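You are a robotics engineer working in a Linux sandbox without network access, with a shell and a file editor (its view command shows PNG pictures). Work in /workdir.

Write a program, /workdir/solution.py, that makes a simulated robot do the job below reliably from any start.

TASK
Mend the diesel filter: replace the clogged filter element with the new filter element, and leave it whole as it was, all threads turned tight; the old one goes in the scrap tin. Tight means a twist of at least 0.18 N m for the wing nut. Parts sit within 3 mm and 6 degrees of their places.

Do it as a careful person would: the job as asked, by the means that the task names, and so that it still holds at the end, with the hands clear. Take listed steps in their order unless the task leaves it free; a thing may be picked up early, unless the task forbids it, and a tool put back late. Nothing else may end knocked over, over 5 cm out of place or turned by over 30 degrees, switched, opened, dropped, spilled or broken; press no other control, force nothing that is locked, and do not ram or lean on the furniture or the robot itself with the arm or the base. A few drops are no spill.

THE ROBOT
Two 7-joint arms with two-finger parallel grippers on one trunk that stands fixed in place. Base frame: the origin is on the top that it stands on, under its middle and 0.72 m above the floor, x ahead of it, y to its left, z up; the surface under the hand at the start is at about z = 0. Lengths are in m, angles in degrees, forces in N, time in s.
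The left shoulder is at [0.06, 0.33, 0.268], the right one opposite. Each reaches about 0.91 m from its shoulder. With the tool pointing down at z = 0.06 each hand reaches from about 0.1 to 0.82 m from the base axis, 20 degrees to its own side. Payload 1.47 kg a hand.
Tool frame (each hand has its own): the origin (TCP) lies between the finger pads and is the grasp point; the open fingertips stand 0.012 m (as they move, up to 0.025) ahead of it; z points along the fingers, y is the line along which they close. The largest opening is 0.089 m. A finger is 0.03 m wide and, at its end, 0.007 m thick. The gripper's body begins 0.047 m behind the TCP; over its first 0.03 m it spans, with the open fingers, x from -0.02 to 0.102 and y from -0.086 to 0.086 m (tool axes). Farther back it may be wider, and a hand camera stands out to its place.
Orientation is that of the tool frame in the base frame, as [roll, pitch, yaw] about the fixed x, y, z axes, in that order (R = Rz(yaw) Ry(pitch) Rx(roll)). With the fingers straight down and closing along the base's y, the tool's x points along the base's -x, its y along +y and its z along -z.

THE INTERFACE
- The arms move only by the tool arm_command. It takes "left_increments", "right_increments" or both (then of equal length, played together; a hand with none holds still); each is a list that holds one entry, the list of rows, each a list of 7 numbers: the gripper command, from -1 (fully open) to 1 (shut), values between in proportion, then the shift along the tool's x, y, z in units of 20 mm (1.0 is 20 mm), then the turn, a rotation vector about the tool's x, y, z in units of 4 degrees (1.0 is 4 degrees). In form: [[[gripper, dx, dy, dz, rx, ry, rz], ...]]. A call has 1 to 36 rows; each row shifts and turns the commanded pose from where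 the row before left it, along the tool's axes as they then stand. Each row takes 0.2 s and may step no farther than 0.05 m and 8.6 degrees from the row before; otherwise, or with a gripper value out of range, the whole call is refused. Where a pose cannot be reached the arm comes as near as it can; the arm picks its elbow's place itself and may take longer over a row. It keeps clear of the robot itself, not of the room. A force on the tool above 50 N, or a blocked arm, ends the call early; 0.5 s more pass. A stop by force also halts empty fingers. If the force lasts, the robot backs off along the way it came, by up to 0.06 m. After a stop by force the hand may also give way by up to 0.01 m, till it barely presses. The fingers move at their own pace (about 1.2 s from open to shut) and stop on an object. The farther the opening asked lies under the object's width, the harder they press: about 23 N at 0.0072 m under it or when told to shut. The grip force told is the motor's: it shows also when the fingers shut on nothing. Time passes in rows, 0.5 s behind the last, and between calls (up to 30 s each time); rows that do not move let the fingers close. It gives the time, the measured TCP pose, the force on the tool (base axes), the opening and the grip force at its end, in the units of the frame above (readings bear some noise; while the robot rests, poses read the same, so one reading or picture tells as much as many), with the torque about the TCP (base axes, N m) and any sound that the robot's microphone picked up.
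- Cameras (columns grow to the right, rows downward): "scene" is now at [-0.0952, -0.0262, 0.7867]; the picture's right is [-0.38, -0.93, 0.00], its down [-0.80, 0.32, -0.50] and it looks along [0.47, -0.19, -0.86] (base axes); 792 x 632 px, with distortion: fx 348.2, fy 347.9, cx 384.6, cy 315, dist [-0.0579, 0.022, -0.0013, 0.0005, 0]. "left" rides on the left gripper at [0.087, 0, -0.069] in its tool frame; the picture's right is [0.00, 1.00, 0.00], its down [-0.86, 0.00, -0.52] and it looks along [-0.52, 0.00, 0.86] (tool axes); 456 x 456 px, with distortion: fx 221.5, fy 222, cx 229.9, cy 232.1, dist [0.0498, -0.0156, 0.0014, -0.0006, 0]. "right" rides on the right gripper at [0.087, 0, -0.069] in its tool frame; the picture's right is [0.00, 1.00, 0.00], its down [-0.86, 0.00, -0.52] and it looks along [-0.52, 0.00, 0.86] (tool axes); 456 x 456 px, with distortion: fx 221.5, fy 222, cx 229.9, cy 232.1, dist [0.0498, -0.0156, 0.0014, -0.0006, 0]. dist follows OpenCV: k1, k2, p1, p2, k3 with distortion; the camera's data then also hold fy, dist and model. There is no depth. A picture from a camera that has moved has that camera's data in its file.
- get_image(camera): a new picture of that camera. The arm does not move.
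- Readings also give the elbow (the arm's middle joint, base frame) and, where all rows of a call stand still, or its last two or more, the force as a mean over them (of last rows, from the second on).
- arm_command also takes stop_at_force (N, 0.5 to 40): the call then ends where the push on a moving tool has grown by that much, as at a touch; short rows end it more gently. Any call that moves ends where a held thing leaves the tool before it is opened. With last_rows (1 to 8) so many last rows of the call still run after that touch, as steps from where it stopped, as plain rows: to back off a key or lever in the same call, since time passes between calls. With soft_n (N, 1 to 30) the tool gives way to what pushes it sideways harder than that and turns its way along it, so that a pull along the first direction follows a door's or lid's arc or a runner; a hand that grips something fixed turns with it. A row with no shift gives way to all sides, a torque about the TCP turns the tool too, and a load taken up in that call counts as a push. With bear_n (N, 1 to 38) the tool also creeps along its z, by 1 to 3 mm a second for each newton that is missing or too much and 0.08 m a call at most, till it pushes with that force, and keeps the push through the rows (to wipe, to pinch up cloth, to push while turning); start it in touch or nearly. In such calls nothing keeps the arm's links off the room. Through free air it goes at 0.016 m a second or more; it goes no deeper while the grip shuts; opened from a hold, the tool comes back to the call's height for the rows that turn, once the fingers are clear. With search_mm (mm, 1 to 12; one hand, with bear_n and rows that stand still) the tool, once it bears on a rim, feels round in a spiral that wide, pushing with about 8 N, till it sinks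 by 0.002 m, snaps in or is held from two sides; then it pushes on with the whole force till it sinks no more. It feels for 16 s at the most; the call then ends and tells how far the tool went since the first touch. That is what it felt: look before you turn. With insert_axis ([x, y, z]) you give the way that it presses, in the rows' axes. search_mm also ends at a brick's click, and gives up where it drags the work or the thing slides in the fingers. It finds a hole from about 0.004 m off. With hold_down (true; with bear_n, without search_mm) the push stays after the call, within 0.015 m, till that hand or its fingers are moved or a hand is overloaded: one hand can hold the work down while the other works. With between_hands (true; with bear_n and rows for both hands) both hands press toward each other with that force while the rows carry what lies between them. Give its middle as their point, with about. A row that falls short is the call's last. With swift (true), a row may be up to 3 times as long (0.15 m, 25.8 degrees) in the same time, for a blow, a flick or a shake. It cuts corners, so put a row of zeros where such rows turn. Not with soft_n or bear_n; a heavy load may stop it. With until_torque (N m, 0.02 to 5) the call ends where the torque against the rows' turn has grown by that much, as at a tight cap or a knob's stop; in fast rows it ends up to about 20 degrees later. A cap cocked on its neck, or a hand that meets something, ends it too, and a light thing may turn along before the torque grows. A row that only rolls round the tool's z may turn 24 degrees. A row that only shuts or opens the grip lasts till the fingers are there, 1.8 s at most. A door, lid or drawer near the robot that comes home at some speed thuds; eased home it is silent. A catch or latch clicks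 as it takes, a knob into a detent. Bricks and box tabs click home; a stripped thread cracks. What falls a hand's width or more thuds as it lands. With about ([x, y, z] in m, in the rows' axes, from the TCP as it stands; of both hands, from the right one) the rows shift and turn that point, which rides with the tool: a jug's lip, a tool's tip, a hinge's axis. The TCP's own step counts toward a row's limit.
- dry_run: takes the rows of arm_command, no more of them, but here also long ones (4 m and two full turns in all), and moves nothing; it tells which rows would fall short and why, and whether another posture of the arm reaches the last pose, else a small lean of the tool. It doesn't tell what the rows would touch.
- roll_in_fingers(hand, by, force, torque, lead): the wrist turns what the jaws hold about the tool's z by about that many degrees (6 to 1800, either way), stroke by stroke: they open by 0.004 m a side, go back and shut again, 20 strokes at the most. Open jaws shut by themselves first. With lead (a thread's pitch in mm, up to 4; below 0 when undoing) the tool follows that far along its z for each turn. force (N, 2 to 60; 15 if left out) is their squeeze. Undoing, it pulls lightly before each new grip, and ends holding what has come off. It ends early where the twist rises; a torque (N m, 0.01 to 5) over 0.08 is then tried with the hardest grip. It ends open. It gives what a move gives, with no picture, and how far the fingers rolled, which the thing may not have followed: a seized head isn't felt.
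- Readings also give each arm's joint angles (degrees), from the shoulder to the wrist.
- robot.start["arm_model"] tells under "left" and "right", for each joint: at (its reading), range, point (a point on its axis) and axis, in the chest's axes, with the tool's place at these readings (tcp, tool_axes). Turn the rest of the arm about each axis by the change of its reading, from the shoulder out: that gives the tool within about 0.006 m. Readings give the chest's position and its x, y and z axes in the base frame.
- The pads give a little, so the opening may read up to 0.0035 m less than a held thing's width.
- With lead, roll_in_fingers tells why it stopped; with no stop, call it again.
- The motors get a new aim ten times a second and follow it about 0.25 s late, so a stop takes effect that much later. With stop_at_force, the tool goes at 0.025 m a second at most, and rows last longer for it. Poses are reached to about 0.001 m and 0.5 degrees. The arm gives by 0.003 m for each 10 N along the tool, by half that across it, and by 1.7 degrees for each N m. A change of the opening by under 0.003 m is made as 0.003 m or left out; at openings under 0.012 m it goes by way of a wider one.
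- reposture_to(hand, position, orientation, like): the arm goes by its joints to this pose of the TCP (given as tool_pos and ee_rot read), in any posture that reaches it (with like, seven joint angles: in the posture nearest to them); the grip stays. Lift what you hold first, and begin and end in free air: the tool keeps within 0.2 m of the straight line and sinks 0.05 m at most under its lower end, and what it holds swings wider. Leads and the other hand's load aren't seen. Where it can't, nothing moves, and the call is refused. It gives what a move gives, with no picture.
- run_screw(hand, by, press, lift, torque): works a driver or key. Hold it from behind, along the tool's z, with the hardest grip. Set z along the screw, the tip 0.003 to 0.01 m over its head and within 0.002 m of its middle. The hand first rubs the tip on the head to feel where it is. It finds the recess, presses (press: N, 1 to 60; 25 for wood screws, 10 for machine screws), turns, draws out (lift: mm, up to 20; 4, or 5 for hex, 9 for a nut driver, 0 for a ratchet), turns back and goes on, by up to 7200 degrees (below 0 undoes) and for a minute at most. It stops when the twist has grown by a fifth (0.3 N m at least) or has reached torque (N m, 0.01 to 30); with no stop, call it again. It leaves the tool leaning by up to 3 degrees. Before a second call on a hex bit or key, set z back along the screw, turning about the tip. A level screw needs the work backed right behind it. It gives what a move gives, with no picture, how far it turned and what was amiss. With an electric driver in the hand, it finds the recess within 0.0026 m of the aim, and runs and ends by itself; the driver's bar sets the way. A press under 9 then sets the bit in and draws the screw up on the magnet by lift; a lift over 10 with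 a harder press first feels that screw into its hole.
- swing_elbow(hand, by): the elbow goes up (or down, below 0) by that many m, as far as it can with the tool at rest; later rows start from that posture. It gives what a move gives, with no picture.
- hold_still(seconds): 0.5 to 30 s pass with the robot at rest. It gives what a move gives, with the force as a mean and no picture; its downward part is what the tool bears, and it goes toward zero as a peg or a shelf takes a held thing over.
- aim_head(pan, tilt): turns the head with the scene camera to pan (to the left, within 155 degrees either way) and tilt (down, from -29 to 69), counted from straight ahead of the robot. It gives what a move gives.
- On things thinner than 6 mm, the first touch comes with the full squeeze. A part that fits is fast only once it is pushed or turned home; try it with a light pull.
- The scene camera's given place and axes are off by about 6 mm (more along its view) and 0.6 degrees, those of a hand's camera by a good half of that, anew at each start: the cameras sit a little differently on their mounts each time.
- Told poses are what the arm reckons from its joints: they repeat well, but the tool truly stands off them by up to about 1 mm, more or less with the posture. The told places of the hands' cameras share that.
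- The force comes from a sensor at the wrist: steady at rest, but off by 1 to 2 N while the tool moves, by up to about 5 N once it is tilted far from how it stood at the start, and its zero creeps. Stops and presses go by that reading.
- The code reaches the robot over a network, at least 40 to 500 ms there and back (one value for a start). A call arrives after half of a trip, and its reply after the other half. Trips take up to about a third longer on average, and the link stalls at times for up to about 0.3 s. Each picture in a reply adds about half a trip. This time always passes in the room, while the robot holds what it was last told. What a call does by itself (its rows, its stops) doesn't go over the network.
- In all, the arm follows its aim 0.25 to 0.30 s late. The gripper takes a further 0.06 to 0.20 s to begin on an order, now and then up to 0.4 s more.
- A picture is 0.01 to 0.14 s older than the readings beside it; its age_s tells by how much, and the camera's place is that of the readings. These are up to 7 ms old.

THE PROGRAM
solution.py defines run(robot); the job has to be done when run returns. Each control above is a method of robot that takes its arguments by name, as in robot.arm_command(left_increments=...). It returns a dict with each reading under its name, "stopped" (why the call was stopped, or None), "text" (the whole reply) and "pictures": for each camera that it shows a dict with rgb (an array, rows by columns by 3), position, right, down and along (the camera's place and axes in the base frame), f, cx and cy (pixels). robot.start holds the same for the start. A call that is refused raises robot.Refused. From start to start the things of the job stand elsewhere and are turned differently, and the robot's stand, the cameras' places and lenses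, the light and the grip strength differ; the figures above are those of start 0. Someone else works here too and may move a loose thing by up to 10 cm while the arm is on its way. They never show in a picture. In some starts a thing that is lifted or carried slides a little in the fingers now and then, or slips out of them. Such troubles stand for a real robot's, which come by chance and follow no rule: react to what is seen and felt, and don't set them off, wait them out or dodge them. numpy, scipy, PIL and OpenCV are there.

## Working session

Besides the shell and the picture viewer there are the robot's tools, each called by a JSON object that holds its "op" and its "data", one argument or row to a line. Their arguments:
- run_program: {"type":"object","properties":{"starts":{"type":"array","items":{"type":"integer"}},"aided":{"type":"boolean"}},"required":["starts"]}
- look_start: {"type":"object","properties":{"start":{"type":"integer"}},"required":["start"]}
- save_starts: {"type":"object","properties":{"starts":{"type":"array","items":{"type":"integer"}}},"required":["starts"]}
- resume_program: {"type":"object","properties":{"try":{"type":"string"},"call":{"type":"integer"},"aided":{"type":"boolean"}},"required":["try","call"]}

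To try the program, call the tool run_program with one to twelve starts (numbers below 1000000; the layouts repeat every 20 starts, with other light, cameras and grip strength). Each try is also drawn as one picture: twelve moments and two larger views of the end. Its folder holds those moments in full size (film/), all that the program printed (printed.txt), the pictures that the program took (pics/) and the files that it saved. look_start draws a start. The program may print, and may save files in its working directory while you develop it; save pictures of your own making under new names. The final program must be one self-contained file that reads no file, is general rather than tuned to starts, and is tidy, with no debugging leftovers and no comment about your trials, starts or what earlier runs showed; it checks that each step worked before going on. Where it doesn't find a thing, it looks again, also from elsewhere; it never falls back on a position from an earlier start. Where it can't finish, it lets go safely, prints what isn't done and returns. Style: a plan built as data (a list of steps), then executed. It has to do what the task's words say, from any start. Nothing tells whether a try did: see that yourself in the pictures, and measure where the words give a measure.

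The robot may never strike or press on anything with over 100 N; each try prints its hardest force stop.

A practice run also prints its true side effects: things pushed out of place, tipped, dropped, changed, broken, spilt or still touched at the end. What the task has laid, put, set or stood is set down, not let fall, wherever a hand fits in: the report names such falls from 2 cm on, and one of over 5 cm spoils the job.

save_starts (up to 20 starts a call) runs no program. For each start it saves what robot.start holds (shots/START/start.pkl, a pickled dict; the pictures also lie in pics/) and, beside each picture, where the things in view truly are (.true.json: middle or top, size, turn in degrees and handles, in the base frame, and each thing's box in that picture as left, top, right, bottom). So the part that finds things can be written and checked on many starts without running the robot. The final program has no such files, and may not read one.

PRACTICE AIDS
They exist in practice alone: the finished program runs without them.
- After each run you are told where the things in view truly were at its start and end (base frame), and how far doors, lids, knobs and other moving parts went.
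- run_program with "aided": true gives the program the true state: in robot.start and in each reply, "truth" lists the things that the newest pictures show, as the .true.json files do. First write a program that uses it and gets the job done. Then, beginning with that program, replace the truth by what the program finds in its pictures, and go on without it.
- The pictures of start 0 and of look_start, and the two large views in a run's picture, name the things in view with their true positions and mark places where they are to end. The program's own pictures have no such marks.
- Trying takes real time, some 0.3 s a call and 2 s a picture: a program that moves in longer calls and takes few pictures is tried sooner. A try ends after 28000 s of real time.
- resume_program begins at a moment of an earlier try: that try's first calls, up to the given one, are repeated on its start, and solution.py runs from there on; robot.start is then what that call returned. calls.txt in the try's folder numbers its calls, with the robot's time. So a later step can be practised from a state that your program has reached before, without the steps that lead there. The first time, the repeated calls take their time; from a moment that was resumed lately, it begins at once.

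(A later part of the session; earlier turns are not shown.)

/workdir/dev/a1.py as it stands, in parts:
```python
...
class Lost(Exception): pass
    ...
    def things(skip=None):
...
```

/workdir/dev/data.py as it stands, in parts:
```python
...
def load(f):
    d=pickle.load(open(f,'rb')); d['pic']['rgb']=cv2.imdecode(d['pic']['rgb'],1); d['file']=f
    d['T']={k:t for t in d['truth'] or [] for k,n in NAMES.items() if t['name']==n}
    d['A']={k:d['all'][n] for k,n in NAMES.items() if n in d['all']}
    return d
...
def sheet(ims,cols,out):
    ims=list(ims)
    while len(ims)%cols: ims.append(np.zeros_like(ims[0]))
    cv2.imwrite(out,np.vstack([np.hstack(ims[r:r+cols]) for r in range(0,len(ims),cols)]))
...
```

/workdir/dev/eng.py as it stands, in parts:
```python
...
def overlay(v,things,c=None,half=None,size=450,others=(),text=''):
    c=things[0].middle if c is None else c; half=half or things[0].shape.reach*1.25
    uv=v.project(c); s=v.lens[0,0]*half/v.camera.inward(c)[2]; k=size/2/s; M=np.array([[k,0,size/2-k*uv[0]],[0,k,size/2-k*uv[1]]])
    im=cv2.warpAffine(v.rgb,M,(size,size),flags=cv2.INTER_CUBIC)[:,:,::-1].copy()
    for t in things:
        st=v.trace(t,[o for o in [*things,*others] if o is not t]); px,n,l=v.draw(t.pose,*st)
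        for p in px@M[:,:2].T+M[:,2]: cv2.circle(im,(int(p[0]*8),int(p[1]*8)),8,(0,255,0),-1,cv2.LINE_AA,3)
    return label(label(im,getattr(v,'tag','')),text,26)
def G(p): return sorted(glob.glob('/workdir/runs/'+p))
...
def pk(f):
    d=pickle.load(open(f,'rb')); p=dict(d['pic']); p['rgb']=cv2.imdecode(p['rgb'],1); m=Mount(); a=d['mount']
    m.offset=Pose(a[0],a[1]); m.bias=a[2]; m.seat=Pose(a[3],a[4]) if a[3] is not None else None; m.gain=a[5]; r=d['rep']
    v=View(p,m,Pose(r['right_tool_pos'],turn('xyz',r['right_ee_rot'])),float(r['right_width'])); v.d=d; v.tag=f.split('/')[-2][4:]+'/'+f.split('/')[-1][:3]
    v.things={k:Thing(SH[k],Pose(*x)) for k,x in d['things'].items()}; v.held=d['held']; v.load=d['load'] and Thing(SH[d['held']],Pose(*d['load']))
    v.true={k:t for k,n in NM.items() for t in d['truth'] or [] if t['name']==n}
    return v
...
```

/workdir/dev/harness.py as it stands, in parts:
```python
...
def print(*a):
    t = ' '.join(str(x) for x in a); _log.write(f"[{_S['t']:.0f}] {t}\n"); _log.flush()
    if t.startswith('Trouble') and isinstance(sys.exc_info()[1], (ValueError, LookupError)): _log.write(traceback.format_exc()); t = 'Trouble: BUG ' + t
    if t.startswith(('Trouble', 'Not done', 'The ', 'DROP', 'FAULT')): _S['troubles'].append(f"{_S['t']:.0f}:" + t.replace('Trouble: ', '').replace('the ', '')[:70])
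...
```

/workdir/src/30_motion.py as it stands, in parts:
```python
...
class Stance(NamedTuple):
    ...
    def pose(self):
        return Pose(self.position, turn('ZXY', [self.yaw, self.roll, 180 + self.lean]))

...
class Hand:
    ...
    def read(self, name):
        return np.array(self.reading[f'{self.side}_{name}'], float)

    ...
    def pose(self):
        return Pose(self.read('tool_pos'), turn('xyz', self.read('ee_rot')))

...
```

```bash
cd /workdir && cat dev/harness.py dev/eng.py dev/sub.py lg.sh; ls runs | tail -30
```

```text
# ---------------------------------------------------------------- DEV HARNESS
import sys, builtins, pickle, traceback, time as _time
DROPS = 0
_log = None; _T = {}; _S = dict(t=0, n=0, step='', troubles=[], job=None, hist=[])
_NM = dict(nut='wing nut', washer='copper washer', cover='filter cover', plate='pressure plate', old='clogged filter element', new='new filter element', tin='scrap tin', body='filter body')
def print(*a):
    t = ' '.join(str(x) for x in a); _log.write(f"[{_S['t']:.0f}] {t}\n"); _log.flush()
    if t.startswith('Trouble') and isinstance(sys.exc_info()[1], (ValueError, LookupError)): _log.write(traceback.format_exc()); t = 'Trouble: BUG ' + t
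    if t.startswith(('Trouble', 'Not done', 'The ', 'DROP', 'FAULT')): _S['troubles'].append(f"{_S['t']:.0f}:" + t.replace('Trouble: ', '').replace('the ', '')[:70])
def _mm(v): return '(' + ' '.join(f'{x * 1e3:.1f}' for x in v) + ')'
def _err(name, thing):
    t = _T.get(_NM[name])
    return f" | true d={_mm(thing.middle - t['centre'])} tilt {t['tilt']}" if t else ''
def _pk(things): return {k: (t.pose.origin, t.pose.axes) for k, t in things.items()}
class _Robot:
    def __init__(self, r): self.r, self.start, self.Refused = r, r.start, r.Refused
    def __getattr__(self, name):
        def call(**kw):
            _S['calls'] = _S.get('calls', 0) + 1
            rep = getattr(self.r, name)(**kw); _S['t'] = rep.get('time_s', _S['t'])
            for t in rep.get('truth') or []: _T[t['name']] = t
            if 'right_force' in rep: _S['fz'] = _S.get('fz', [])[-5:] + [rep['right_force'][2]]
            if name == 'dry_run':
                if 'fall short' in rep['text']: print('  dry', rep['text'][:140].replace('\n', ' '))
            elif name == 'get_image':
                j = _S['job']; pic = dict(rep['pictures'][kw['camera']]); pic['rgb'] = cv2.imencode('.png', np.asarray(pic['rgb']))[1]
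                m = j.hand.mount
                pickle.dump(dict(pic=pic, truth=rep.get('truth'), all=dict(_T), rep={k: v for k, v in j.hand.reading.items() if k not in ('pictures', 'truth')}, things=_pk(j.bench.things), held=j.held,
                                 load=j.load and _pk(dict(l=j.load))['l'], board=j.bench.board and _pk(dict(l=j.bench.board))['l'], mount=(m.offset.origin, m.offset.axes, m.bias, m.seat and m.seat.origin, m.seat and m.seat.axes, m.gain)),
                            open(f"{_S['n']:03d}_{_S['step']}.pk", 'wb')); _S['n'] += 1
            else:
                x = [l for l in rep['text'].split('\n') if not l.startswith(('left_', 'right_', 'time_s', 'chest', 'head', 'left joints', 'right joints', 'stops so', 'truth'))]
                if x: print('  #%d' % _S['calls'], ' | '.join(x).replace('the force on the tool changed by as much as was asked', 'TOUCH').split('; the commanded')[0][:170], rep['right_tool_pos'], rep['right_force'], 'w', rep['right_width'])
            return rep
        return call
_judged = []
_settle = settle
def settle(*a, **k):
    s = _settle(*a, **k); _judged.append(s); return s
def _wrap(cls, name, after=None, before=None):
    f = getattr(cls, name)
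    def g(self, *a, **k):
        if before: before(self, *a, **k)
        r = f(self, *a, **k)
        if after: after(self, r, *a, **k)
        return r
    setattr(cls, name, g)
def _sg(name, s): return f"{name} e={s.edges:.2f} c={s.colour:.2f} x={s.extent:.0f} at {_mm(s.thing.middle)} tilt {s.thing.pose.tilt:.0f}" + _err(name, s.thing)
def _st(s): return f"{_mm(s.position)} y{s.yaw:.0f} l{s.lean:.0f} w{s.opening * 1e3:.0f}"
_wrap(Job, 'sighted', lambda j, r, name, *a: print(f"  sighted p{_S['n'] - 1}", r, _sg(name, _judged[-1])))
_wrap(Job, 'inspect', lambda j, r, name, place, *a: print(f"  inspect p{_S['n'] - 1}", r, _mm(place), _sg(name, _judged[-1])))
_wrap(Job, 'grasp', lambda j, r, name, g: print('  grasped', name, _st(j.hand.aim), 'w', j.width), lambda j, name, g: print(' grasp', name, _st(g)))
_wrap(Job, 'set_down', None, lambda j, g: print(' set_down', j.held, _st(g)))
_wrap(Job, 'thread_holds', lambda j, r: print('  thread', r, _mm(j.hand.aim.position), 'tare', j.tare, 'pulls', _S['fz'][-4:]))
def _rel(j):
    a, b = _T.get(_NM[j.held]), _T.get(_NM['body'])
    return _mm((np.array(a['centre']) - b['centre'])[:2]) if a and b else ''
_wrap(Job, 'line_up', lambda j, r, off: print(f"  line_up p{_S['n'] - 1}", _mm(off), 'load', _mm(j.load.pose.origin), 'firm/slid e %.2f %.2f' % (_judged[-2].edges, _judged[-1].edges), 'slid-firm', _mm(_judged[-1].thing.middle - _judged[-2].thing.middle), 'tilt %.0f' % _judged[-1].thing.pose.tilt, 'true off stud', _rel(j), 'aim-meas', _mm(j.hand.aim.position - j.hand.pose.origin)))
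def _gap(h): return _mm(h.pose.origin - h.aim.position) + ' ' + str(Rotation.from_matrix(h.pose.axes @ h.aim.pose.axes.T).as_rotvec(degrees=True).round(2))
_wrap(Hand, 'reckon', None, lambda h: print('    reckon', _gap(h)))
_wrap(Job, 'twist', lambda j, r, yaw, **k: print('    twist', round(yaw), r, _gap(j.hand), j.hand.read('force'), j.hand.read('torque')[2], 'body', _T.get('filter body', {}).get('centre')))
_wrap(Hand, 'feel_down', lambda h, r, *a: print('    felt %.1f' % (r * 1e3), _gap(h), h.read('force')))
_wrap(Job, 'slide_on', lambda j, r: print('  slide_on', r))
_wrap(Job, 'find_filter', lambda j, r: print('  filter', [round(s.edges, 2) for s in _judged], _mm(j.bench.stud_top), _err('body', j.bench.things['body'])))
_wrap(Job, 'measure', lambda j, r: print('  measured', _mm(j.bench.stud_top), _err('body', j.bench.things['body']), 'nut', round(heading(j.bench.things['nut'].pose.axes[:, 0])), 'mount', _mm(j.hand.mount.offset.origin), j.hand.mount.gain.round(2)))
_wrap(Job, 'places', lambda j, r, name, *a: print('  places', name, [_mm(p[0][:2]) for p in r], _T.get(_NM[name], {}).get('centre')))
_wrap(Hand, 'reposture', None, lambda h, *a: print('  REPOSTURE', h.read('joint angles')))
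def _begin(j, action, *a):
    _S['job'] = j; _S['step'] = '_'.join([action.__name__.replace('g', 'x') if action.__name__ == 'g' else action.__name__, *a]); print('STEP', _S['step'], 'call', _S.get('calls'), 'cpu %.0f' % _time.process_time())
_wrap(Job, 'attempt', None, _begin)
_travel = Job.travel
def _dropping(j, goal):
    rng = _S['rng']
    if j.load and _S['drops'] > 0 and length((goal.position - j.hand.aim.position)[:2]) > 0.05 and rng.random() < 0.3:
        _S['drops'] -= 1; h = j.hand; a, b, c = j.route(h.aim, goal.but(opening=0), j.load); h.move(a); path = a.toward(b, 0.025); k = int(rng.integers(len(path)))
        print('DROP', j.held, k, len(path)); h.follow(path[:k] + [s.but(opening=min(j.width + 0.03, FULLY_OPEN)) for s in path[k:k + 3]]); h.set_jaws(0); j.check_load()
    _travel(j, goal)
Job.travel = _dropping
_confirm = Job.confirm
def _faulty(j, name, view, *a):
    if DROPS and name == 'tin' and not _S.get('tin') and _S['rng'].random() < 0.25:
        _S['tin'] = 1; print('FAULT tin'); j.bench.things['tin'] = j.bench.things['tin'].nudged([0.05, 0.04, 0, 0, 0, 0])
    _confirm(j, name, view, *a)
Job.confirm = _faulty
_wrap(Job, 'regroup', lambda j, r: print('  regrouped; truth', {k: (_T[n]['centre'], _T[n]['tilt']) for k, n in _NM.items() if n in _T and k not in j.bench.things}))
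_run = run
def run(robot):
    global _log
    _log = open('log.txt', 'w'); cv2.setNumThreads(1)
    _S['rng'] = np.random.default_rng(int(abs(sum(robot.start['right_tool_pos']) * 1e4 + np.asarray(robot.start['pictures']['right']['rgb']).sum()))); _S['drops'] = DROPS
    for t in robot.start.get('truth') or []: _T[t['name']] = t
    try: _run(_Robot(robot))
    except Exception: print('CRASH', traceback.format_exc()); _S['troubles'].append('CRASH ' + traceback.format_exc()[-200:])
    builtins.print(' | '.join(_S['troubles']), 't=%.0f' % _S['t'])
import os; os.environ['OMP_NUM_THREADS']=os.environ['OPENBLAS_NUM_THREADS']='1'
import sys,glob,pickle,os,time; sys.path.insert(0,'/workdir/dev')
from data import load,crop,label,sheet,tag
for _f in sorted(glob.glob('/workdir/src/[0-9]*.py')): exec(compile(open(_f).read(),_f,'exec'))
np.set_printoptions(legacy='1.25',suppress=True,linewidth=160)
BA=pickle.load(open('/workdir/dev/ba.pkl','rb'))
SH=dict(nut=NUT,washer=WASHER,cover=COVER,plate=PLATE,old=ELEMENT,new=ELEMENT,body=BODY,tin=TIN,board=BOARD)
def ba_mount(run):
    m=Mount(); x=BA[run]; m.offset=Pose(x[:3],Rotation.from_rotvec(x[3:]).as_matrix()); return m
def view_of(f,mount=None):
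    d=load(f); r=d['rep']
    v=View(d['pic'],mount or ba_mount(f.split('/')[-2]),Pose(r['right_tool_pos'],Rotation.from_euler('xyz',r['right_ee_rot'],degrees=True).as_matrix()),float(r['right_width'])); v.d=d; v.tag=tag(f); return v
def true_thing(t,n):
    R=turn('z',t['yaw']); return Thing(SH[n],Pose(np.array(t['centre'])-R@(SH[n].height/2*UP),R))
def overlay(v,things,c=None,half=None,size=450,others=(),text=''):
    c=things[0].middle if c is None else c; half=half or things[0].shape.reach*1.25
    uv=v.project(c); s=v.lens[0,0]*half/v.camera.inward(c)[2]; k=size/2/s; M=np.array([[k,0,size/2-k*uv[0]],[0,k,size/2-k*uv[1]]])
    im=cv2.warpAffine(v.rgb,M,(size,size),flags=cv2.INTER_CUBIC)[:,:,::-1].copy()
    for t in things:
        st=v.trace(t,[o for o in [*things,*others] if o is not t]); px,n,l=v.draw(t.pose,*st)
        for p in px@M[:,:2].T+M[:,2]: cv2.circle(im,(int(p[0]*8),int(p[1]*8)),8,(0,255,0),-1,cv2.LINE_AA,3)
    return label(label(im,getattr(v,'tag','')),text,26)
def G(p): return sorted(glob.glob('/workdir/runs/'+p))
def cal_mount(run):
    a=pickle.load(open('/workdir/dev/mounts.pkl','rb'))[run]; m=Mount(); m.offset=Pose(a[0],a[1]); m.bias=a[2]; m.seat=Pose(a[3],a[4]); m.gain=a[5] if len(a)>5 else np.ones(3); return m
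MAT=dict(nut=('steel',),washer=('copper',),cover=('paint',),plate=('brass',),old=('soot',),new=('paper','steel'),tin=('steel',),body=('steel',))
cv2.setNumThreads(1)
NM=dict(nut='wing nut',washer='copper washer',cover='filter cover',plate='pressure plate',old='clogged filter element',new='new filter element',tin='scrap tin',body='filter body')
def pk(f):
    d=pickle.load(open(f,'rb')); p=dict(d['pic']); p['rgb']=cv2.imdecode(p['rgb'],1); m=Mount(); a=d['mount']
    m.offset=Pose(a[0],a[1]); m.bias=a[2]; m.seat=Pose(a[3],a[4]) if a[3] is not None else None; m.gain=a[5]; r=d['rep']
    v=View(p,m,Pose(r['right_tool_pos'],turn('xyz',r['right_ee_rot'])),float(r['right_width'])); v.d=d; v.tag=f.split('/')[-2][4:]+'/'+f.split('/')[-1][:3]
    v.things={k:Thing(SH[k],Pose(*x)) for k,x in d['things'].items()}; v.held=d['held']; v.load=d['load'] and Thing(SH[d['held']],Pose(*d['load']))
    v.true={k:t for k,n in NM.items() for t in d['truth'] or [] if t['name']==n}
    return v
def mm(v): return '('+' '.join(f'{x*1e3:5.1f}' for x in v)+')'
def sub(path, old, new):
    s=open(path).read(); assert s.count(old)==1, (path, s.count(old), old); open(path,'w').write(s.replace(old,new))
G,V,M,B,J,H=['/workdir/'+p for p in ('src/10_geometry.py','src/20_vision.py','src/30_motion.py','src/40_bench.py','src/50_job.py','dev/harness.py')]
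#!/bin/bash
# lg.sh run from to : log lines between sim times
awk -v a=$2 -v b=$3 '{t=substr($1,2)+0} t>=a && t<=b' /workdir/runs/*$1/log.txt | grep -v "reckon\|${4:-dry \|felt\|twist}" | cut -c1-${W:-200}
013_start55
013_start57
013_start59
014_start101
014_start102
014_start118
015_start103
015_start104
015_start105
015_start106
015_start107
015_start108
015_start109
015_start110
015_start111
015_start112
015_start113
015_start138
016_start120
016_start121
016_start122
016_start123
016_start124
016_start126
016_start131
016_start134
016_start135
016_start136
016_start137
016_start139
```

```bash
cd /workdir && grep -n "Trouble\|DROP\|STEP" runs/016_start120/log.txt | cut -c1-160 | head -40; grep -n "Trouble\|DROP\|STEP" runs/016_start122/log.txt | cut -c1-160 | head -40
```

```text
1:[0] STEP find_filter call None cpu 2
4:[8] STEP measure call 4 cpu 3
23:[46] STEP locate_tin call 36 cpu 15
35:[71] STEP clear_new call 49 cpu 25
47:[92] STEP clear_nut call 63 cpu 32
77:[218] DROP nut 11 17
79:[226] Trouble: the wing nut has slipped out of the hand
173:[417] Trouble: the wing nut will not stand
249:[547] Trouble: the wing nut will not stand
322:[674] Trouble: the wing nut will not stand
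397:[805] Trouble: the wing nut will not stand
471:[934] Trouble: the wing nut will not stand
547:[1066] Trouble: the wing nut will not stand
1:[0] STEP find_filter call None cpu 1
3:[4] STEP measure call 3 cpu 3
22:[43] STEP locate_tin call 35 cpu 15
34:[67] STEP clear_new call 48 cpu 25
46:[90] STEP clear_nut call 62 cpu 33
81:[225] STEP clear_washer call 119 cpu 37
96:[250] STEP clear_cover call 136 cpu 39
111:[275] STEP clear_plate call 153 cpu 42
126:[301] STEP scrap_old call 170 cpu 44
163:[360] STEP fit_new call 214 cpu 60
173:[382] Trouble: the right arm did not get there: stopped in row 7 (right hand): the held thing left the tool; the commanded pose is now the measured one
204:[458] Trouble: there is no way to get at the new filter element
221:[501] Trouble: there is no way to get at the new filter element
282:[644] STEP fit_plate call 392 cpu 133
302:[677] STEP fit_cover call 414 cpu 137
311:[691] DROP cover 1 7
313:[696] Trouble: the filter cover has slipped out of the hand
374:[833] STEP fit_washer call 516 cpu 163
394:[861] STEP fit_nut call 538 cpu 167
403:[877] DROP nut 3 17
405:[883] Trouble: the wing nut has slipped out of the hand
521:[1124] STEP tighten call 709 cpu 232
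551:[1219] STEP check call 748 cpu 235
```

```bash
cd /workdir && W=230 ./lg.sh 016_start120 215 330 "felt\|twist"; echo ------; W=230 ./lg.sh 016_start122 360 644 "felt\|twist" | cut -c1-210 | head -90
```

```text
[216]   thread False (300.1 -8.9 195.6) tare 0.1 pulls [0.3, -0.4, -0.3, -0.5]
[217]  set_down nut (396.6 4.9 53.0) y-135 l0 w20
[218] DROP nut 11 17
[222]   #115 heard: thud [0.3797, 0.0024, 0.2061] [-0.1, -0.1, -0.1] w 0.0338
[226] Trouble: the wing nut has slipped out of the hand
[235]   REPOSTURE [  4.3 -31.1  29.9 121.2  15.1  86.2 -60.2]
[237]   regrouped; truth {'nut': ([0.367, 0.002, 0.027], 0)}
[249]   places nut ['(300.1 -8.9)', '(364.0 4.0)', '(620.0 -132.0)', '(622.0 -202.0)', '(0.0 -18.0)'] [0.367, 0.002, 0.027]
[259]   inspect p24 False (300.1 -8.9 153.0) nut e=0.53 c=-0.29 x=66 at (285.4 2.6 116.2) tilt 82 | true d=(-81.6 0.6 89.2) tilt 0
[286]   inspect p27 True (364.0 4.0 18.6) nut e=0.66 c=-0.46 x=771 at (366.9 1.8 27.0) tilt 3 | true d=(-0.1 -0.2 -0.0) tilt 0
[286]  grasp nut (375.0 1.3 43.0) y-183 l0 w65
[302]   sighted p28 True nut e=0.65 c=-0.41 x=453 at (366.4 1.9 26.8) tilt 0 | true d=(-0.6 -0.1 -0.2) tilt 0
[307]   sighted p29 True nut e=0.62 c=-0.36 x=563 at (366.2 1.8 26.8) tilt 0 | true d=(-0.8 -0.2 -0.2) tilt 0
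[310]   grasped nut (374.3 1.3 43.0) y-184 l0 w0 w 0.0486
[312]  set_down nut (404.5 -7.0 43.0) y-180 l0 w65
[319]   #170 stopped in row 10 (right hand): TOUCH [0.4041, -0.0067, 0.0431] [0.1, 0.0, 0.4] w 0.0486
[322]   sighted p30 True nut e=0.64 c=-0.55 x=450 at (395.9 -7.4 26.8) tilt 0 | true d=(-0.1 -0.4 -0.2) tilt 0
[322]  grasp nut (395.9 -7.4 43.0) y-180 l0 w65
[328]   sighted p31 True nut e=0.62 c=-0.55 x=477 at (396.3 -7.0 26.8) tilt 0 | true d=(0.3 -0.0 -0.2) tilt 0
------
[360]   inspect p32 True (257.6 -120.5 53.2) old e=0.80 c=0.69 x=1397 at (257.6 -120.3 54.9) tilt 0 | true d=(-0.4 0.7 0.9) tilt 0
[360] STEP fit_new call 214 cpu 60
[360]  grasp new (514.0 -125.6 75.0) y0 l0 w68
[373]   sighted p33 True new e=0.76 c=0.11 x=687 at (514.9 -125.7 35.0) tilt 0 | true d=(0.9 0.3 0.0) tilt 0
[376]   sighted p34 True new e=0.69 c=0.15 x=767 at (515.0 -125.5 35.1) tilt 0 | true d=(1.0 0.5 0.1) tilt 0
[379]   grasped new (514.9 -125.7 75.0) y0 l0 w0 w 0.0516
[382]   #226 heard: thud | stopped in row 7 (right hand): the held thing left the tool [0.5143, -0.1256, 0.2433] [0.0, 0.1, 0.2] w 0.0293
[382] Trouble: the right arm did not get there: stopped in row 7 (right hand): the held thing left the tool; the commanded pose is now the measured one
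[393]   REPOSTURE [-54.3  33.9 120.  108.1 -29.1  90.5 -19.7]
[397]   regrouped; truth {'new': ([0.512, -0.126, 0.035], 0)}
[409]   places new ['(350.0 41.1)', '(282.0 -118.0)', '(218.0 -124.0)', '(496.0 -124.0)'] [0.512, -0.126, 0.035]
[419]   inspect p41 False (350.0 41.1 153.1) new e=0.43 c=-0.06 x=1061 at (345.1 40.3 87.7) tilt 2 | true d=(-166.9 166.3 52.7) tilt 0
[440]   inspect p44 False (282.0 -118.0 39.5) new e=0.79 c=-0.36 x=1333 at (257.7 -120.3 54.7) tilt 0 | true d=(-254.3 5.7 19.7) tilt 0
[458]   inspect p47 True (218.0 -124.0 39.5) new e=0.55 c=0.16 x=521 at (234.3 -108.6 30.2) tilt 81 | true d=(-277.7 17.4 -4.8) tilt 0
[458] Trouble: there is no way to get at the new filter element
[473]   REPOSTURE [ 10.1 -13.7  29.9 109.3   6.8  82.8 -51.4]
[475]   regrouped; truth {'new': ([0.512, -0.126, 0.035], 0)}
[487]   places new ['(220.0 -124.0)', '(350.0 41.1)', '(282.0 -118.0)', '(496.0 -124.0)'] [0.512, -0.126, 0.035]
[501]   inspect p54 True (220.0 -124.0 39.5) new e=0.55 c=0.17 x=540 at (234.2 -108.8 31.6) tilt 81 | true d=(-277.8 17.2 -3.4) tilt 0
[501] Trouble: there is no way to get at the new filter element
[514]   REPOSTURE [ 39.7 -12.    4.4 109.6   0.8  82.3 -46.1]
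[515]   regrouped; truth {'new': ([0.512, -0.126, 0.035], 0)}
[528]   places new ['(350.0 41.1)', '(216.0 -124.0)', '(282.0 -118.0)', '(496.0 -122.0)'] [0.512, -0.126, 0.035]
[538]   inspect p61 False (350.0 41.1 153.1) new e=0.43 c=-0.07 x=1063 at (345.4 40.4 86.7) tilt 2 | true d=(-166.6 166.4 51.7) tilt 0
[556]   inspect p64 False (216.0 -124.0 39.5) new e=0.47 c=0.07 x=873 at (240.3 -138.4 46.4) tilt 72 | true d=(-271.7 -12.4 11.4) tilt 0
[574]   inspect p67 False (282.0 -118.0 39.5) new e=0.79 c=-0.36 x=1341 at (257.8 -120.3 54.8) tilt 0 | true d=(-254.2 5.7 19.8) tilt 0
[599]   inspect p70 True (496.0 -122.0 39.5) new e=0.79 c=0.20 x=1317 at (511.7 -124.8 35.6) tilt 1 | true d=(-0.3 1.2 0.6) tilt 0
[599]  grasp new (512.2 -125.2 75.0) y0 l0 w68
[614]   sighted p71 True new e=0.73 c=0.06 x=688 at (513.0 -124.8 35.0) tilt 0 | true d=(1.0 1.2 0.0) tilt 0
[618]   sighted p72 True new e=0.67 c=0.15 x=765 at (513.2 -125.2 35.1) tilt 0 | true d=(1.2 0.8 0.1) tilt 0
[620]   grasped new (513.0 -124.8 75.0) y0 l0 w0 w 0.0516
[626]   sighted p73 True body e=0.72 c=-0.17 x=1119 at (350.3 41.3 84.1) tilt 0 | true d=(0.3 0.3 0.1) tilt 0
[628]   line_up p73 (0.0 0.0) load (0.4 -0.1 75.0) firm/slid e 0.65 0.76 slid-firm (0.9 -0.1 -0.4) tilt 2 true off stud (0.0 0.0) aim-meas (0.1 0.5 0.1)
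[638]   #386 stopped in row 7 (right hand): TOUCH [0.3507, 0.0417, 0.1101] [-0.3, 0.1, 0.5] w 0.0516
[644]   sighted p74 True body e=0.75 c=-0.30 x=1246 at (350.3 41.0 84.1) tilt 0 | true d=(0.3 -0.0 0.1) tilt 0
[644]   sighted p74 True new e=0.77 c=-0.25 x=385 at (350.2 41.1 70.6) tilt 1 | true d=(0.2 0.1 0.6) tilt 0
[644]   slide_on True
[644] STEP fit_plate call 392 cpu 133
[644]  grasp plate (448.6 -27.3 44.1) y-90 l0 w36
```

```bash
cd /workdir && grep -H "left the tool" runs/01[456]*/log.txt | grep "#" | cut -c1-200; echo; W=200 ./lg.sh 016_start124 0 5000 "felt\|twist" | grep -n "DROP\|Trouble\|inspect\|set_down\|grasp \|dry\|REPO" | sed -n 12,70p | cut -c1-190
```

```text
runs/015_start113/log.txt:[262]   #143 stopped in row 6 (right hand): the held thing left the tool [0.3501, 0.0914, 0.1932] [0.0, -0.1, -0.1] w 0.0
runs/016_start122/log.txt:[382]   #226 heard: thud | stopped in row 7 (right hand): the held thing left the tool [0.5143, -0.1256, 0.2433] [0.0, 0.1, 0.2] w 0.0293
runs/016_start123/log.txt:[104]   #73 heard: thud | stopped in row 8 (right hand): the held thing left the tool [0.5331, -0.0255, 0.2466] [-0.8, 0.4, 0.9] w 0.026

29:[205]  grasp nut (350.4 191.1 183.0) y-90 l0 w20
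43:[335]  set_down nut (446.7 205.4 53.0) y-135 l0 w20
47:[347]  grasp washer (350.0 190.9 165.7) y0 l0 w46
51:[364]  set_down washer (256.6 189.6 40.7) y0 l0 w46
55:[373]  grasp cover (350.7 191.0 154.5) y0 l0 w40
59:[392]  set_down cover (430.7 6.8 99.0) y0 l0 w40
63:[403]  grasp plate (350.6 190.8 134.1) y0 l0 w36
67:[421]  set_down plate (252.4 122.3 44.0) y-90 l0 w36
71:[451]   inspect p33 True (305.8 16.1 32.7) tin e=0.73 c=0.14 x=3038 at (305.5 16.4 32.7) tilt 2 | true d=(0.5 0.4 -0.3) tilt 0
72:[451]  grasp old (350.7 190.9 110.1) y0 l0 w68
76:[481] DROP old 2 8
78:[487] Trouble: the clogged filter element has slipped out of the hand
79:[499]   REPOSTURE [  3.4  21.1  67.4  83.4 -19.7  88.3 -20. ]
81:[516]   inspect p37 True (305.8 16.2 32.7) tin e=0.69 c=0.22 x=3066 at (301.5 6.1 32.9) tilt 1 | true d=(0.5 0.1 -0.1) tilt 0
82:[516]   dry right hand would fall short: row 6, 7 (row 6: the arm is stretched; short by 0.041 m and 36.0 degrees; no clear posture reaches the last pos
84:[550]   inspect p43 True (316.0 94.0 39.5) old e=0.69 c=0.68 x=1532 at (316.3 90.0 57.3) tilt 46 | true d=(0.3 -0.0 0.3) tilt 46
85:[550]   dry right hand would fall short: row 9 (row 9: the arm would meet the other arm; short by 0.085 m and 0.0 degrees; no clear posture reaches the 
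86:[550]   dry right hand would fall short: row 9, 10 (row 9: the arm would meet the other arm; short by 0.047 m and 38.0 degrees; no clear posture reaches
87:[550]   dry right hand would fall short: row 8, 9 (row 8: the arm is stretched; short by 0.018 m and 5.0 degrees; another posture of the arm reaches the
88:[550]   dry right hand would fall short: row 8, 9 (row 8: the arm is stretched; short by 0.023 m and 7.0 degrees; no clear posture reaches the last pose
89:[550]  grasp old (318.4 93.9 68.5) y-119 l20 w68
93:[577]  set_down old (441.0 243.3 55.2) y-225 l-25 w68
96:[593]   dry right hand would fall short: row 1, 2, 3 (row 1: the arm is stretched; short by 0.038 m and 33.0 degrees; another posture of the arm reaches
97:[593]   REPOSTURE [ 40.   58.1  34.1  24.5  -4.1  96.  102.6]
98:[597]   dry right hand would fall short: row 3, 4, 6 (row 3: the arm is stretched; short by 0.023 m and 4.0 degrees; no clear posture reaches the last p
99:[597]   dry right hand would fall short: row 7 (row 7: the arm is stretched; short by 0.075 m and 0.0 degrees; no clear posture reaches the last pose fr
100:[597]   dry right hand would fall short: row 3, 4, 5 (row 3: the arm is stretched; short by 0.089 m and 0.0 degrees; another posture of the arm reaches 
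101:[597]   dry right hand would fall short: row 7, 8 (row 7: the arm is stretched; short by 0.011 m and 0.0 degrees; no clear posture reaches the last pose
102:[597]   dry right hand would fall short: row 3, 4, 5 (row 3: the arm is stretched; short by 0.102 m and 17.0 degrees; another posture of the arm reaches
103:[597]   dry right hand would fall short: row 3, 4, 5 (row 3: the arm is stretched; short by 0.064 m and 22.0 degrees; another posture of the arm reaches
104:[597]   inspect p45 False (433.2 251.2 50.4) old e=0.72 c=0.58 x=394 at (315.8 89.7 57.3) tilt 46 | true d=(-118.2 -161.3 7.3) tilt 0
105:[597]   dry right hand would fall short: row 3, 4 (row 3: the arm is stretched; short by 0.056 m and 24.0 degrees; no clear posture reaches the last pos
107:[610]   dry right hand would fall short: row 3, 4, 6 (row 3: the arm is stretched; short by 0.013 m and 2.0 degrees; no clear posture reaches the last p
108:[610]   dry right hand would fall short: row 6 (row 6: the arm is stretched; short by 0.067 m and 0.0 degrees; no clear posture reaches the last pose fr
109:[610]   dry right hand would fall short: row 4, 5, 6 (row 4: the arm is stretched; short by 0.087 m and 25.0 degrees; another posture of the arm reaches
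110:[610]   dry right hand would fall short: row 5, 6 (row 5: the arm is stretched; short by 0.003 m and 0.0 degrees; no clear posture reaches the last pose
111:[610]   dry right hand would fall short: row 4, 5, 6, 7 (row 4: the arm is stretched; short by 0.023 m and 9.0 degrees; another posture of the arm reach
112:[610]   dry right hand would fall short: row 6, 7, 8 (row 6: the arm is stretched; short by 0.057 m and 36.0 degrees; another posture of the arm reaches
113:[610]   inspect p48 False (432.0 244.0 39.5) old e=0.72 c=0.58 x=394 at (315.8 89.7 57.3) tilt 46 | true d=(-118.2 -161.3 7.3) tilt 0
114:[623]   inspect p51 False (350.1 191.3 153.1) old e=0.43 c=0.20 x=1252 at (350.8 191.0 87.8) tilt 9 | true d=(-83.2 -60.0 37.8) tilt 0
115:[652]   inspect p54 False (522.0 28.0 39.5) old e=0.32 c=-0.16 x=1224 at (526.3 30.8 35.3) tilt 76 | true d=(92.3 -220.2 -14.7) tilt 0
116:[673]   inspect p57 False (376.0 12.0 39.5) old e=0.34 c=-0.31 x=648 at (388.9 7.2 23.2) tilt 47 | true d=(-45.1 -243.8 -26.8) tilt 0
117:[695]   inspect p60 False (372.0 -52.0 39.5) old e=0.31 c=-0.12 x=1184 at (362.9 -44.2 51.4) tilt 89 | true d=(-71.1 -295.2 1.4) tilt 0
118:[714]   inspect p63 False (278.0 -50.0 39.5) old e=0.31 c=0.04 x=1129 at (269.9 -44.0 42.1) tilt 90 | true d=(-164.1 -295.0 -7.9) tilt 0
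119:[714]   dry right hand would fall short: row 3, 4 (row 3: the arm is stretched; short by 0.075 m and 1.0 degrees; no clear posture reaches the last pose
120:[729]   dry right hand would fall short: row 4, 5 (row 4: the arm is stretched; short by 0.139 m and 26.0 degrees; no clear posture reaches the last pos
122:[744]   inspect p68 False (274.0 -52.0 39.5) old e=0.36 c=-0.12 x=894 at (291.4 -15.8 35.8) tilt 60 | true d=(-142.6 -266.8 -14.2) tilt 0
123:[744]   dry right hand would fall short: row 3, 4, 5, 6 (row 3: the arm would meet the other arm; short by 0.118 m and 0.0 degrees; another posture of t
124:[744]   dry right hand would fall short: row 3, 4, 5, 6 (row 3: the arm would meet the other arm; short by 0.1 m and 12.0 degrees; another posture of th
125:[744]   dry right hand would fall short: row 4, 5, 6, 7 (row 4: the arm would meet the other arm; short by 0.064 m and 18.0 degrees; no clear posture re
126:[744]   dry right hand would fall short: row 9, 10 (row 9: the arm would meet the other arm; short by 0.075 m and 0.0 degrees; no clear posture reaches 
127:[744]   dry right hand would fall short: row 8 (row 8: the arm would meet the other arm; short by 0.101 m and 0.0 degrees; no clear posture reaches the 
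128:[744]   dry right hand would fall short: row 8, 9 (row 8: the arm would meet the other arm; short by 0.062 m and 0.0 degrees; no clear posture reaches t
129:[744]   inspect p68 False (110.0 152.0 39.5) old e=0.36 c=-0.12 x=894 at (291.4 -15.8 35.8) tilt 60 | true d=(-142.6 -266.8 -14.2) tilt 0
130:[763]   inspect p71 False (90.0 24.0 39.5) old e=0.34 c=-0.09 x=1497 at (55.0 1.8 67.1) tilt 63 | true d=(-379.0 -249.2 17.1) tilt 0
131:[763] Trouble: the clogged filter element is not to be found
133:[795]   inspect p74 True (301.6 6.0 32.7) tin e=0.74 c=0.21 x=3099 at (301.5 6.2 33.1) tilt 1 | true d=(0.5 0.2 0.1) tilt 0
134:[795]   dry right hand would fall short: row 6, 7 (row 6: the arm is stretched; short by 0.042 m and 36.0 degrees; no clear posture reaches the last pos
136:[817]   dry right hand would fall short: row 3, 4, 6 (row 3: the arm is stretched; short by 0.017 m and 3.0 degrees; no clear posture reaches the last p
```

```bash
cd /workdir && python3 - <<'E'
import pickle,numpy as np
np.set_printoptions(suppress=True,precision=4,linewidth=160)
s=pickle.load(open('shots/0/start.pkl','rb'))
m=s['arm_model']['right']
for k,v in m.items(): print(k,v)
E
cat dev/park_test.py; grep -h "places new\|places old" runs/016_start134/log.txt runs/016_start137/log.txt | head; ls runs/016_start134 | head -80 | tr '\n' ' '
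```

```text
at [63.79, -39.45, -24.45, 118.79, -15.36, 97.8, -137.64]
range [[-175.0, 175.0], [-116.0, 118.0], [-175.0, 175.0], [-3.0, 181.0], [-175.0, 175.0], [-95.0, 178.0], [-175.0, 175.0]]
point [[0.06, -0.33, 0.0], [0.06, -0.33, 0.0], [-0.0222, -0.497, 0.2263], [0.0136, -0.4735, 0.2566], [0.2709, -0.267, 0.3769], [0.2709, -0.267, 0.3769], [0.327, -0.2159, 0.2799]]
axis [[0.0, 0.0, 1.0], [-0.8972, 0.4416, 0.0], [-0.2806, -0.5701, 0.7722], [-0.6757, 0.6887, 0.263], [0.7326, 0.6671, 0.135], [-0.6734, 0.7393, 0.0005], [-0.0009, -0.0001, -1.0]]
slides [False, False, False, False, False, False, False]
tcp [0.3269, -0.2159, 0.1301]
tool_axes [[-1.0, 0.0005, 0.0009], [0.0005, 1.0, -0.0001], [-0.0009, -0.0001, -1.0]]
exec(open('/workdir/dev/eng.py').read())
import json
def bench_of(k,rng,wild):
    d=[json.load(open(f)) for f in glob.glob(f'/workdir/shots/{k}/pics/*.true.json')]; d=[x for e in d for x in (e if isinstance(e,list) else e['things'])]; b=Bench(); T={x['name']:x for x in d}
    c=np.array((T.get('filter body') or T['filter cover'])['centre']); b.things['body']=Thing(BODY,Pose(at(c,.015),turn('z',-90))); b.board=Thing(BOARD,Pose(at(c,0)+[0,-.075,0]+at(rng.normal(0,.001,2),0),turn('z',-90)))
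    for n in ['old','plate','cover','washer','nut']: b.things[n]=b.seat(n)
    t=T['scrap tin']; b.things['tin']=centred(TIN,np.array(t['centre']),turn('z',t['yaw']))
    t=T['new filter element']; b.things['new']=centred(ELEMENT,np.array(t['centre']),turn('ZY',[t['yaw']-90,t['tilt']]))
    while wild:
        b.things['tin']=upright(TIN,c[:2]+rng.uniform([-.12,-.2],[.09,-.13]),.015,rng.uniform(0,180))
        if b.things['new'].pose.tilt<45: b.things['new']=upright(ELEMENT,c[:2]+rng.uniform([-.11,-.2],[.11,-.05]),.015)
        if b.room(b.things['new'].points[None],[b.things['tin'],b.things['body']])[0]>.01 and b.room(b.things['tin'].points[None],[b.things['body']])[0]>.005: break
    return b
rng=np.random.default_rng(int(sys.argv[1]))
for wild in (0,0,1,1):
  for k in range(int(sys.argv[1]),20,2):
    b=bench_of(k,rng,wild); F=at(b.stud_top,0); o=f'{k}{"w"*wild}:'; t0=time.time()
    try:
      if b.things['new'].pose.tilt>45:
        g,lean=best_first(b.turnings('new'))[0]; load=b.things['new'].carried(g.pose.inverse()); L=min(b.on_board('new',load,g.but(lean=lean)),key=lambda o:o[0])
        b.things['new']=centred(ELEMENT,at(load.carried(L[1].pose).middle,.05),np.eye(3)); o+=f' erect {np.round((b.things["new"].middle-F)[:2]*1e3).astype(int)} {L[0]:.0f}|'
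      for n in ['nut','washer','cover','plate']:
        g=b.plain_grips(n)[0][1]; load=b.things[n].carried(g.pose.inverse()); L=min(b.on_board(n,load,g),key=lambda o:o[0]); b.things[n]=load.carried(L[1].pose)
        o+=f' {n[0]}{np.round((b.things[n].middle-F)[:2]*1e3).astype(int)}{L[0]:.0f}'
      g=b.plain_grips('old')[0][1]; load=b.things['old'].carried(g.pose.inverse()); L=min(b.into_tin('old',load,g.but(opening=.064)),key=lambda o:o[0]); b.things['old']=load.carried(L[1].pose); o+=f' | {L[0]:.0f} |'
      for n in ['new','plate','cover','washer','nut']:
        c,g=min(b.plain_grips(n),key=lambda o:o[0]); o+=f' {c:.0f}'; b.things[n]=b.seat(n)
    except ValueError as e: o+=' FAIL '+n
    print(o,f'{time.time()-t0:.0f}s',flush=True)
[74]   places new ['(552.0 -14.0)'] [0.549, -0.015, 0.025]
[159]   places new ['(512.0 8.0)', '(349.5 91.7)'] [0.502, 0.007, 0.036]
[571]   places new ['(324.0 -76.0)', '(349.3 91.3)', '(264.0 -90.0)', '(566.0 -4.0)'] [0.38, 0.093, 0.112]
[675]   places new [] [0.38, 0.093, 0.112]
[702]   places new ['(324.0 -76.0)', '(349.3 91.3)', '(264.0 -90.0)', '(564.0 -2.0)'] [0.38, 0.093, 0.112]
[804]   places new [] [0.38, 0.093, 0.112]
[825]   places new ['(324.0 -76.0)', '(349.3 91.3)', '(264.0 -90.0)', '(566.0 -2.0)'] [0.38, 0.093, 0.112]
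[941]   places new ['(324.0 -74.0)', '(349.3 91.3)', '(264.0 -90.0)', '(566.0 -4.0)'] [0.38, 0.093, 0.112]
[1046]   places new [] [0.38, 0.093, 0.112]
[1068]   places new ['(324.0 -76.0)', '(349.3 91.3)', '(264.0 -88.0)', '(566.0 -4.0)'] [0.38, 0.093, 0.112]
000_find_filter.pk 001_measure.pk 002_measure.pk 003_measure.pk 004_measure.pk 005_measure.pk 006_measure.pk 007_measure.pk 008_measure.pk 009_measure.pk 010_measure.pk 011_locate_tin.pk 012_locate_tin.pk 013_locate_tin.pk 014_clear_new.pk 015_clear_new.pk 016_clear_new.pk 017_clear_new.pk 018_clear_new.pk 019_clear_new.pk 020_clear_new.pk 021_clear_new.pk 022_clear_new.pk 023_clear_new.pk 024_clear_new.pk 025_clear_new.pk 026_clear_new.pk 027_clear_new.pk 028_clear_new.pk 029_clear_new.pk 030_clear_new.pk 031_clear_nut.pk 032_clear_nut.pk 033_clear_washer.pk 034_clear_washer.pk 035_clear_cover.pk 036_clear_cover.pk 037_clear_plate.pk 038_clear_plate.pk 039_scrap_old.pk 040_scrap_old.pk 041_scrap_old.pk 042_scrap_old.pk 043_scrap_old.pk 044_scrap_old.pk 045_scrap_old.pk 046_scrap_old.pk 047_fit_new.pk 048_fit_new.pk 049_fit_new.pk 050_fit_new.pk 051_fit_new.pk 052_fit_new.pk 053_fit_new.pk 054_fit_new.pk 055_fit_new.pk 056_fit_new.pk 057_fit_new.pk 058_fit_new.pk 059_fit_new.pk 060_fit_new.pk 061_fit_new.pk 062_fit_new.pk 063_fit_new.pk 064_fit_new.pk 065_fit_new.pk 066_fit_new.pk 067_fit_new.pk 068_fit_new.pk 069_fit_new.pk 070_fit_new.pk 071_fit_new.pk 072_fit_new.pk 073_fit_new.pk 074_fit_new.pk 075_fit_new.pk 076_fit_new.pk 077_fit_new.pk 078_fit_new.pk 079_fit_new.pk 
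```

```bash
cd /workdir && W=200 ./lg.sh 016_start134 500 680 "felt\|twist\|dry" | cut -c1-190 | head -24; python3 - <<'E'
exec(open('/workdir/dev/eng.py').read())
ims=[]
for run in ('016_start134','016_start137'):
    L=[l for l in open(f'/workdir/runs/{run}/log.txt') if 'inspect' in l and ' 153.' in l and 'new' in l]
    n=int(L[0].split('inspect p')[1].split()[0]); print(L[0])
    for k in (n-2,n-1,n):
        v=pk(G(f'{run}/{k:03d}_*.pk')[0]); ims.append(overlay(v,[v.things['body']],c=v.things['body'].pose.origin+[0,0,.08],half=.11,size=400))
cv2.imwrite('/workdir/pics/rim.png',sheet(ims,3))
E
```

```text
[513]   inspect p46 True (297.5 -91.5 53.0) old e=0.75 c=0.84 x=1387 at (297.6 -91.8 54.1) tilt 1 | true d=(-0.4 0.2 0.1) tilt 0
[513] STEP fit_new call 295 cpu 79
[513]  grasp new (443.8 92.6 90.0) y-60 l0 w68
[526]   sighted p47 True new e=0.64 c=0.37 x=712 at (443.8 92.4 50.1) tilt 0 | true d=(-0.2 0.4 0.1) tilt 180
[530]   sighted p48 True new e=0.61 c=0.37 x=790 at (444.0 91.9 50.1) tilt 0 | true d=(-0.0 -0.1 0.1) tilt 180
[534]   grasped new (443.8 92.4 90.0) y-60 l0 w0 w 0.0521
[537] DROP new 4 8
[539]   #308 heard: thud [0.3619, 0.0902, 0.2422] [0.2, 0.0, -0.6] w 0.0822
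[544] Trouble: the new filter element has slipped out of the hand
[555]   REPOSTURE [  2.4  -7.2  44.5 102.4   5.1  82.7 -43.8]
[557]   regrouped; truth {'new': ([0.38, 0.093, 0.112], 180)}
[571]   places new ['(324.0 -76.0)', '(349.3 91.3)', '(264.0 -90.0)', '(566.0 -4.0)'] [0.38, 0.093, 0.112]
[587]   inspect p55 False (324.0 -76.0 39.5) new e=0.75 c=-0.28 x=1434 at (297.8 -91.5 53.8) tilt 0 | true d=(-82.2 -184.5 -58.2) tilt 180
[605]   inspect p58 False (349.3 91.3 153.0) new e=0.39 c=0.10 x=1038 at (343.0 91.0 87.9) tilt 3 | true d=(-37.0 -2.0 -24.1) tilt 180
[627]   inspect p61 False (264.0 -90.0 39.5) new e=0.49 c=0.14 x=508 at (283.3 -116.7 22.8) tilt 95 | true d=(-96.7 -209.7 -89.2) tilt 180
[652]   inspect p64 False (566.0 -4.0 39.5) new e=0.32 c=-0.76 x=1297 at (555.5 18.0 51.3) tilt 54 | true d=(175.5 -75.0 -60.7) tilt 180
[675]   places new [] [0.38, 0.093, 0.112]
[675] Trouble: the new filter element is not to be found
[605]   inspect p58 False (349.3 91.3 153.0) new e=0.39 c=0.10 x=1038 at (343.0 91.0 87.9) tilt 3 | true d=(-37.0 -2.0 -24.1) tilt 180

[575]   inspect p55 False (349.0 142.0 153.1) new e=0.42 c=0.01 x=1043 at (342.4 142.6 90.0) tilt 2 | true d=(-37.6 -5.4 -22.0) tilt 180
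Traceback (most recent call last):
  File "<stdin>", line 8, in <module>
TypeError: sheet() missing 1 required positional argument: 'out'
```

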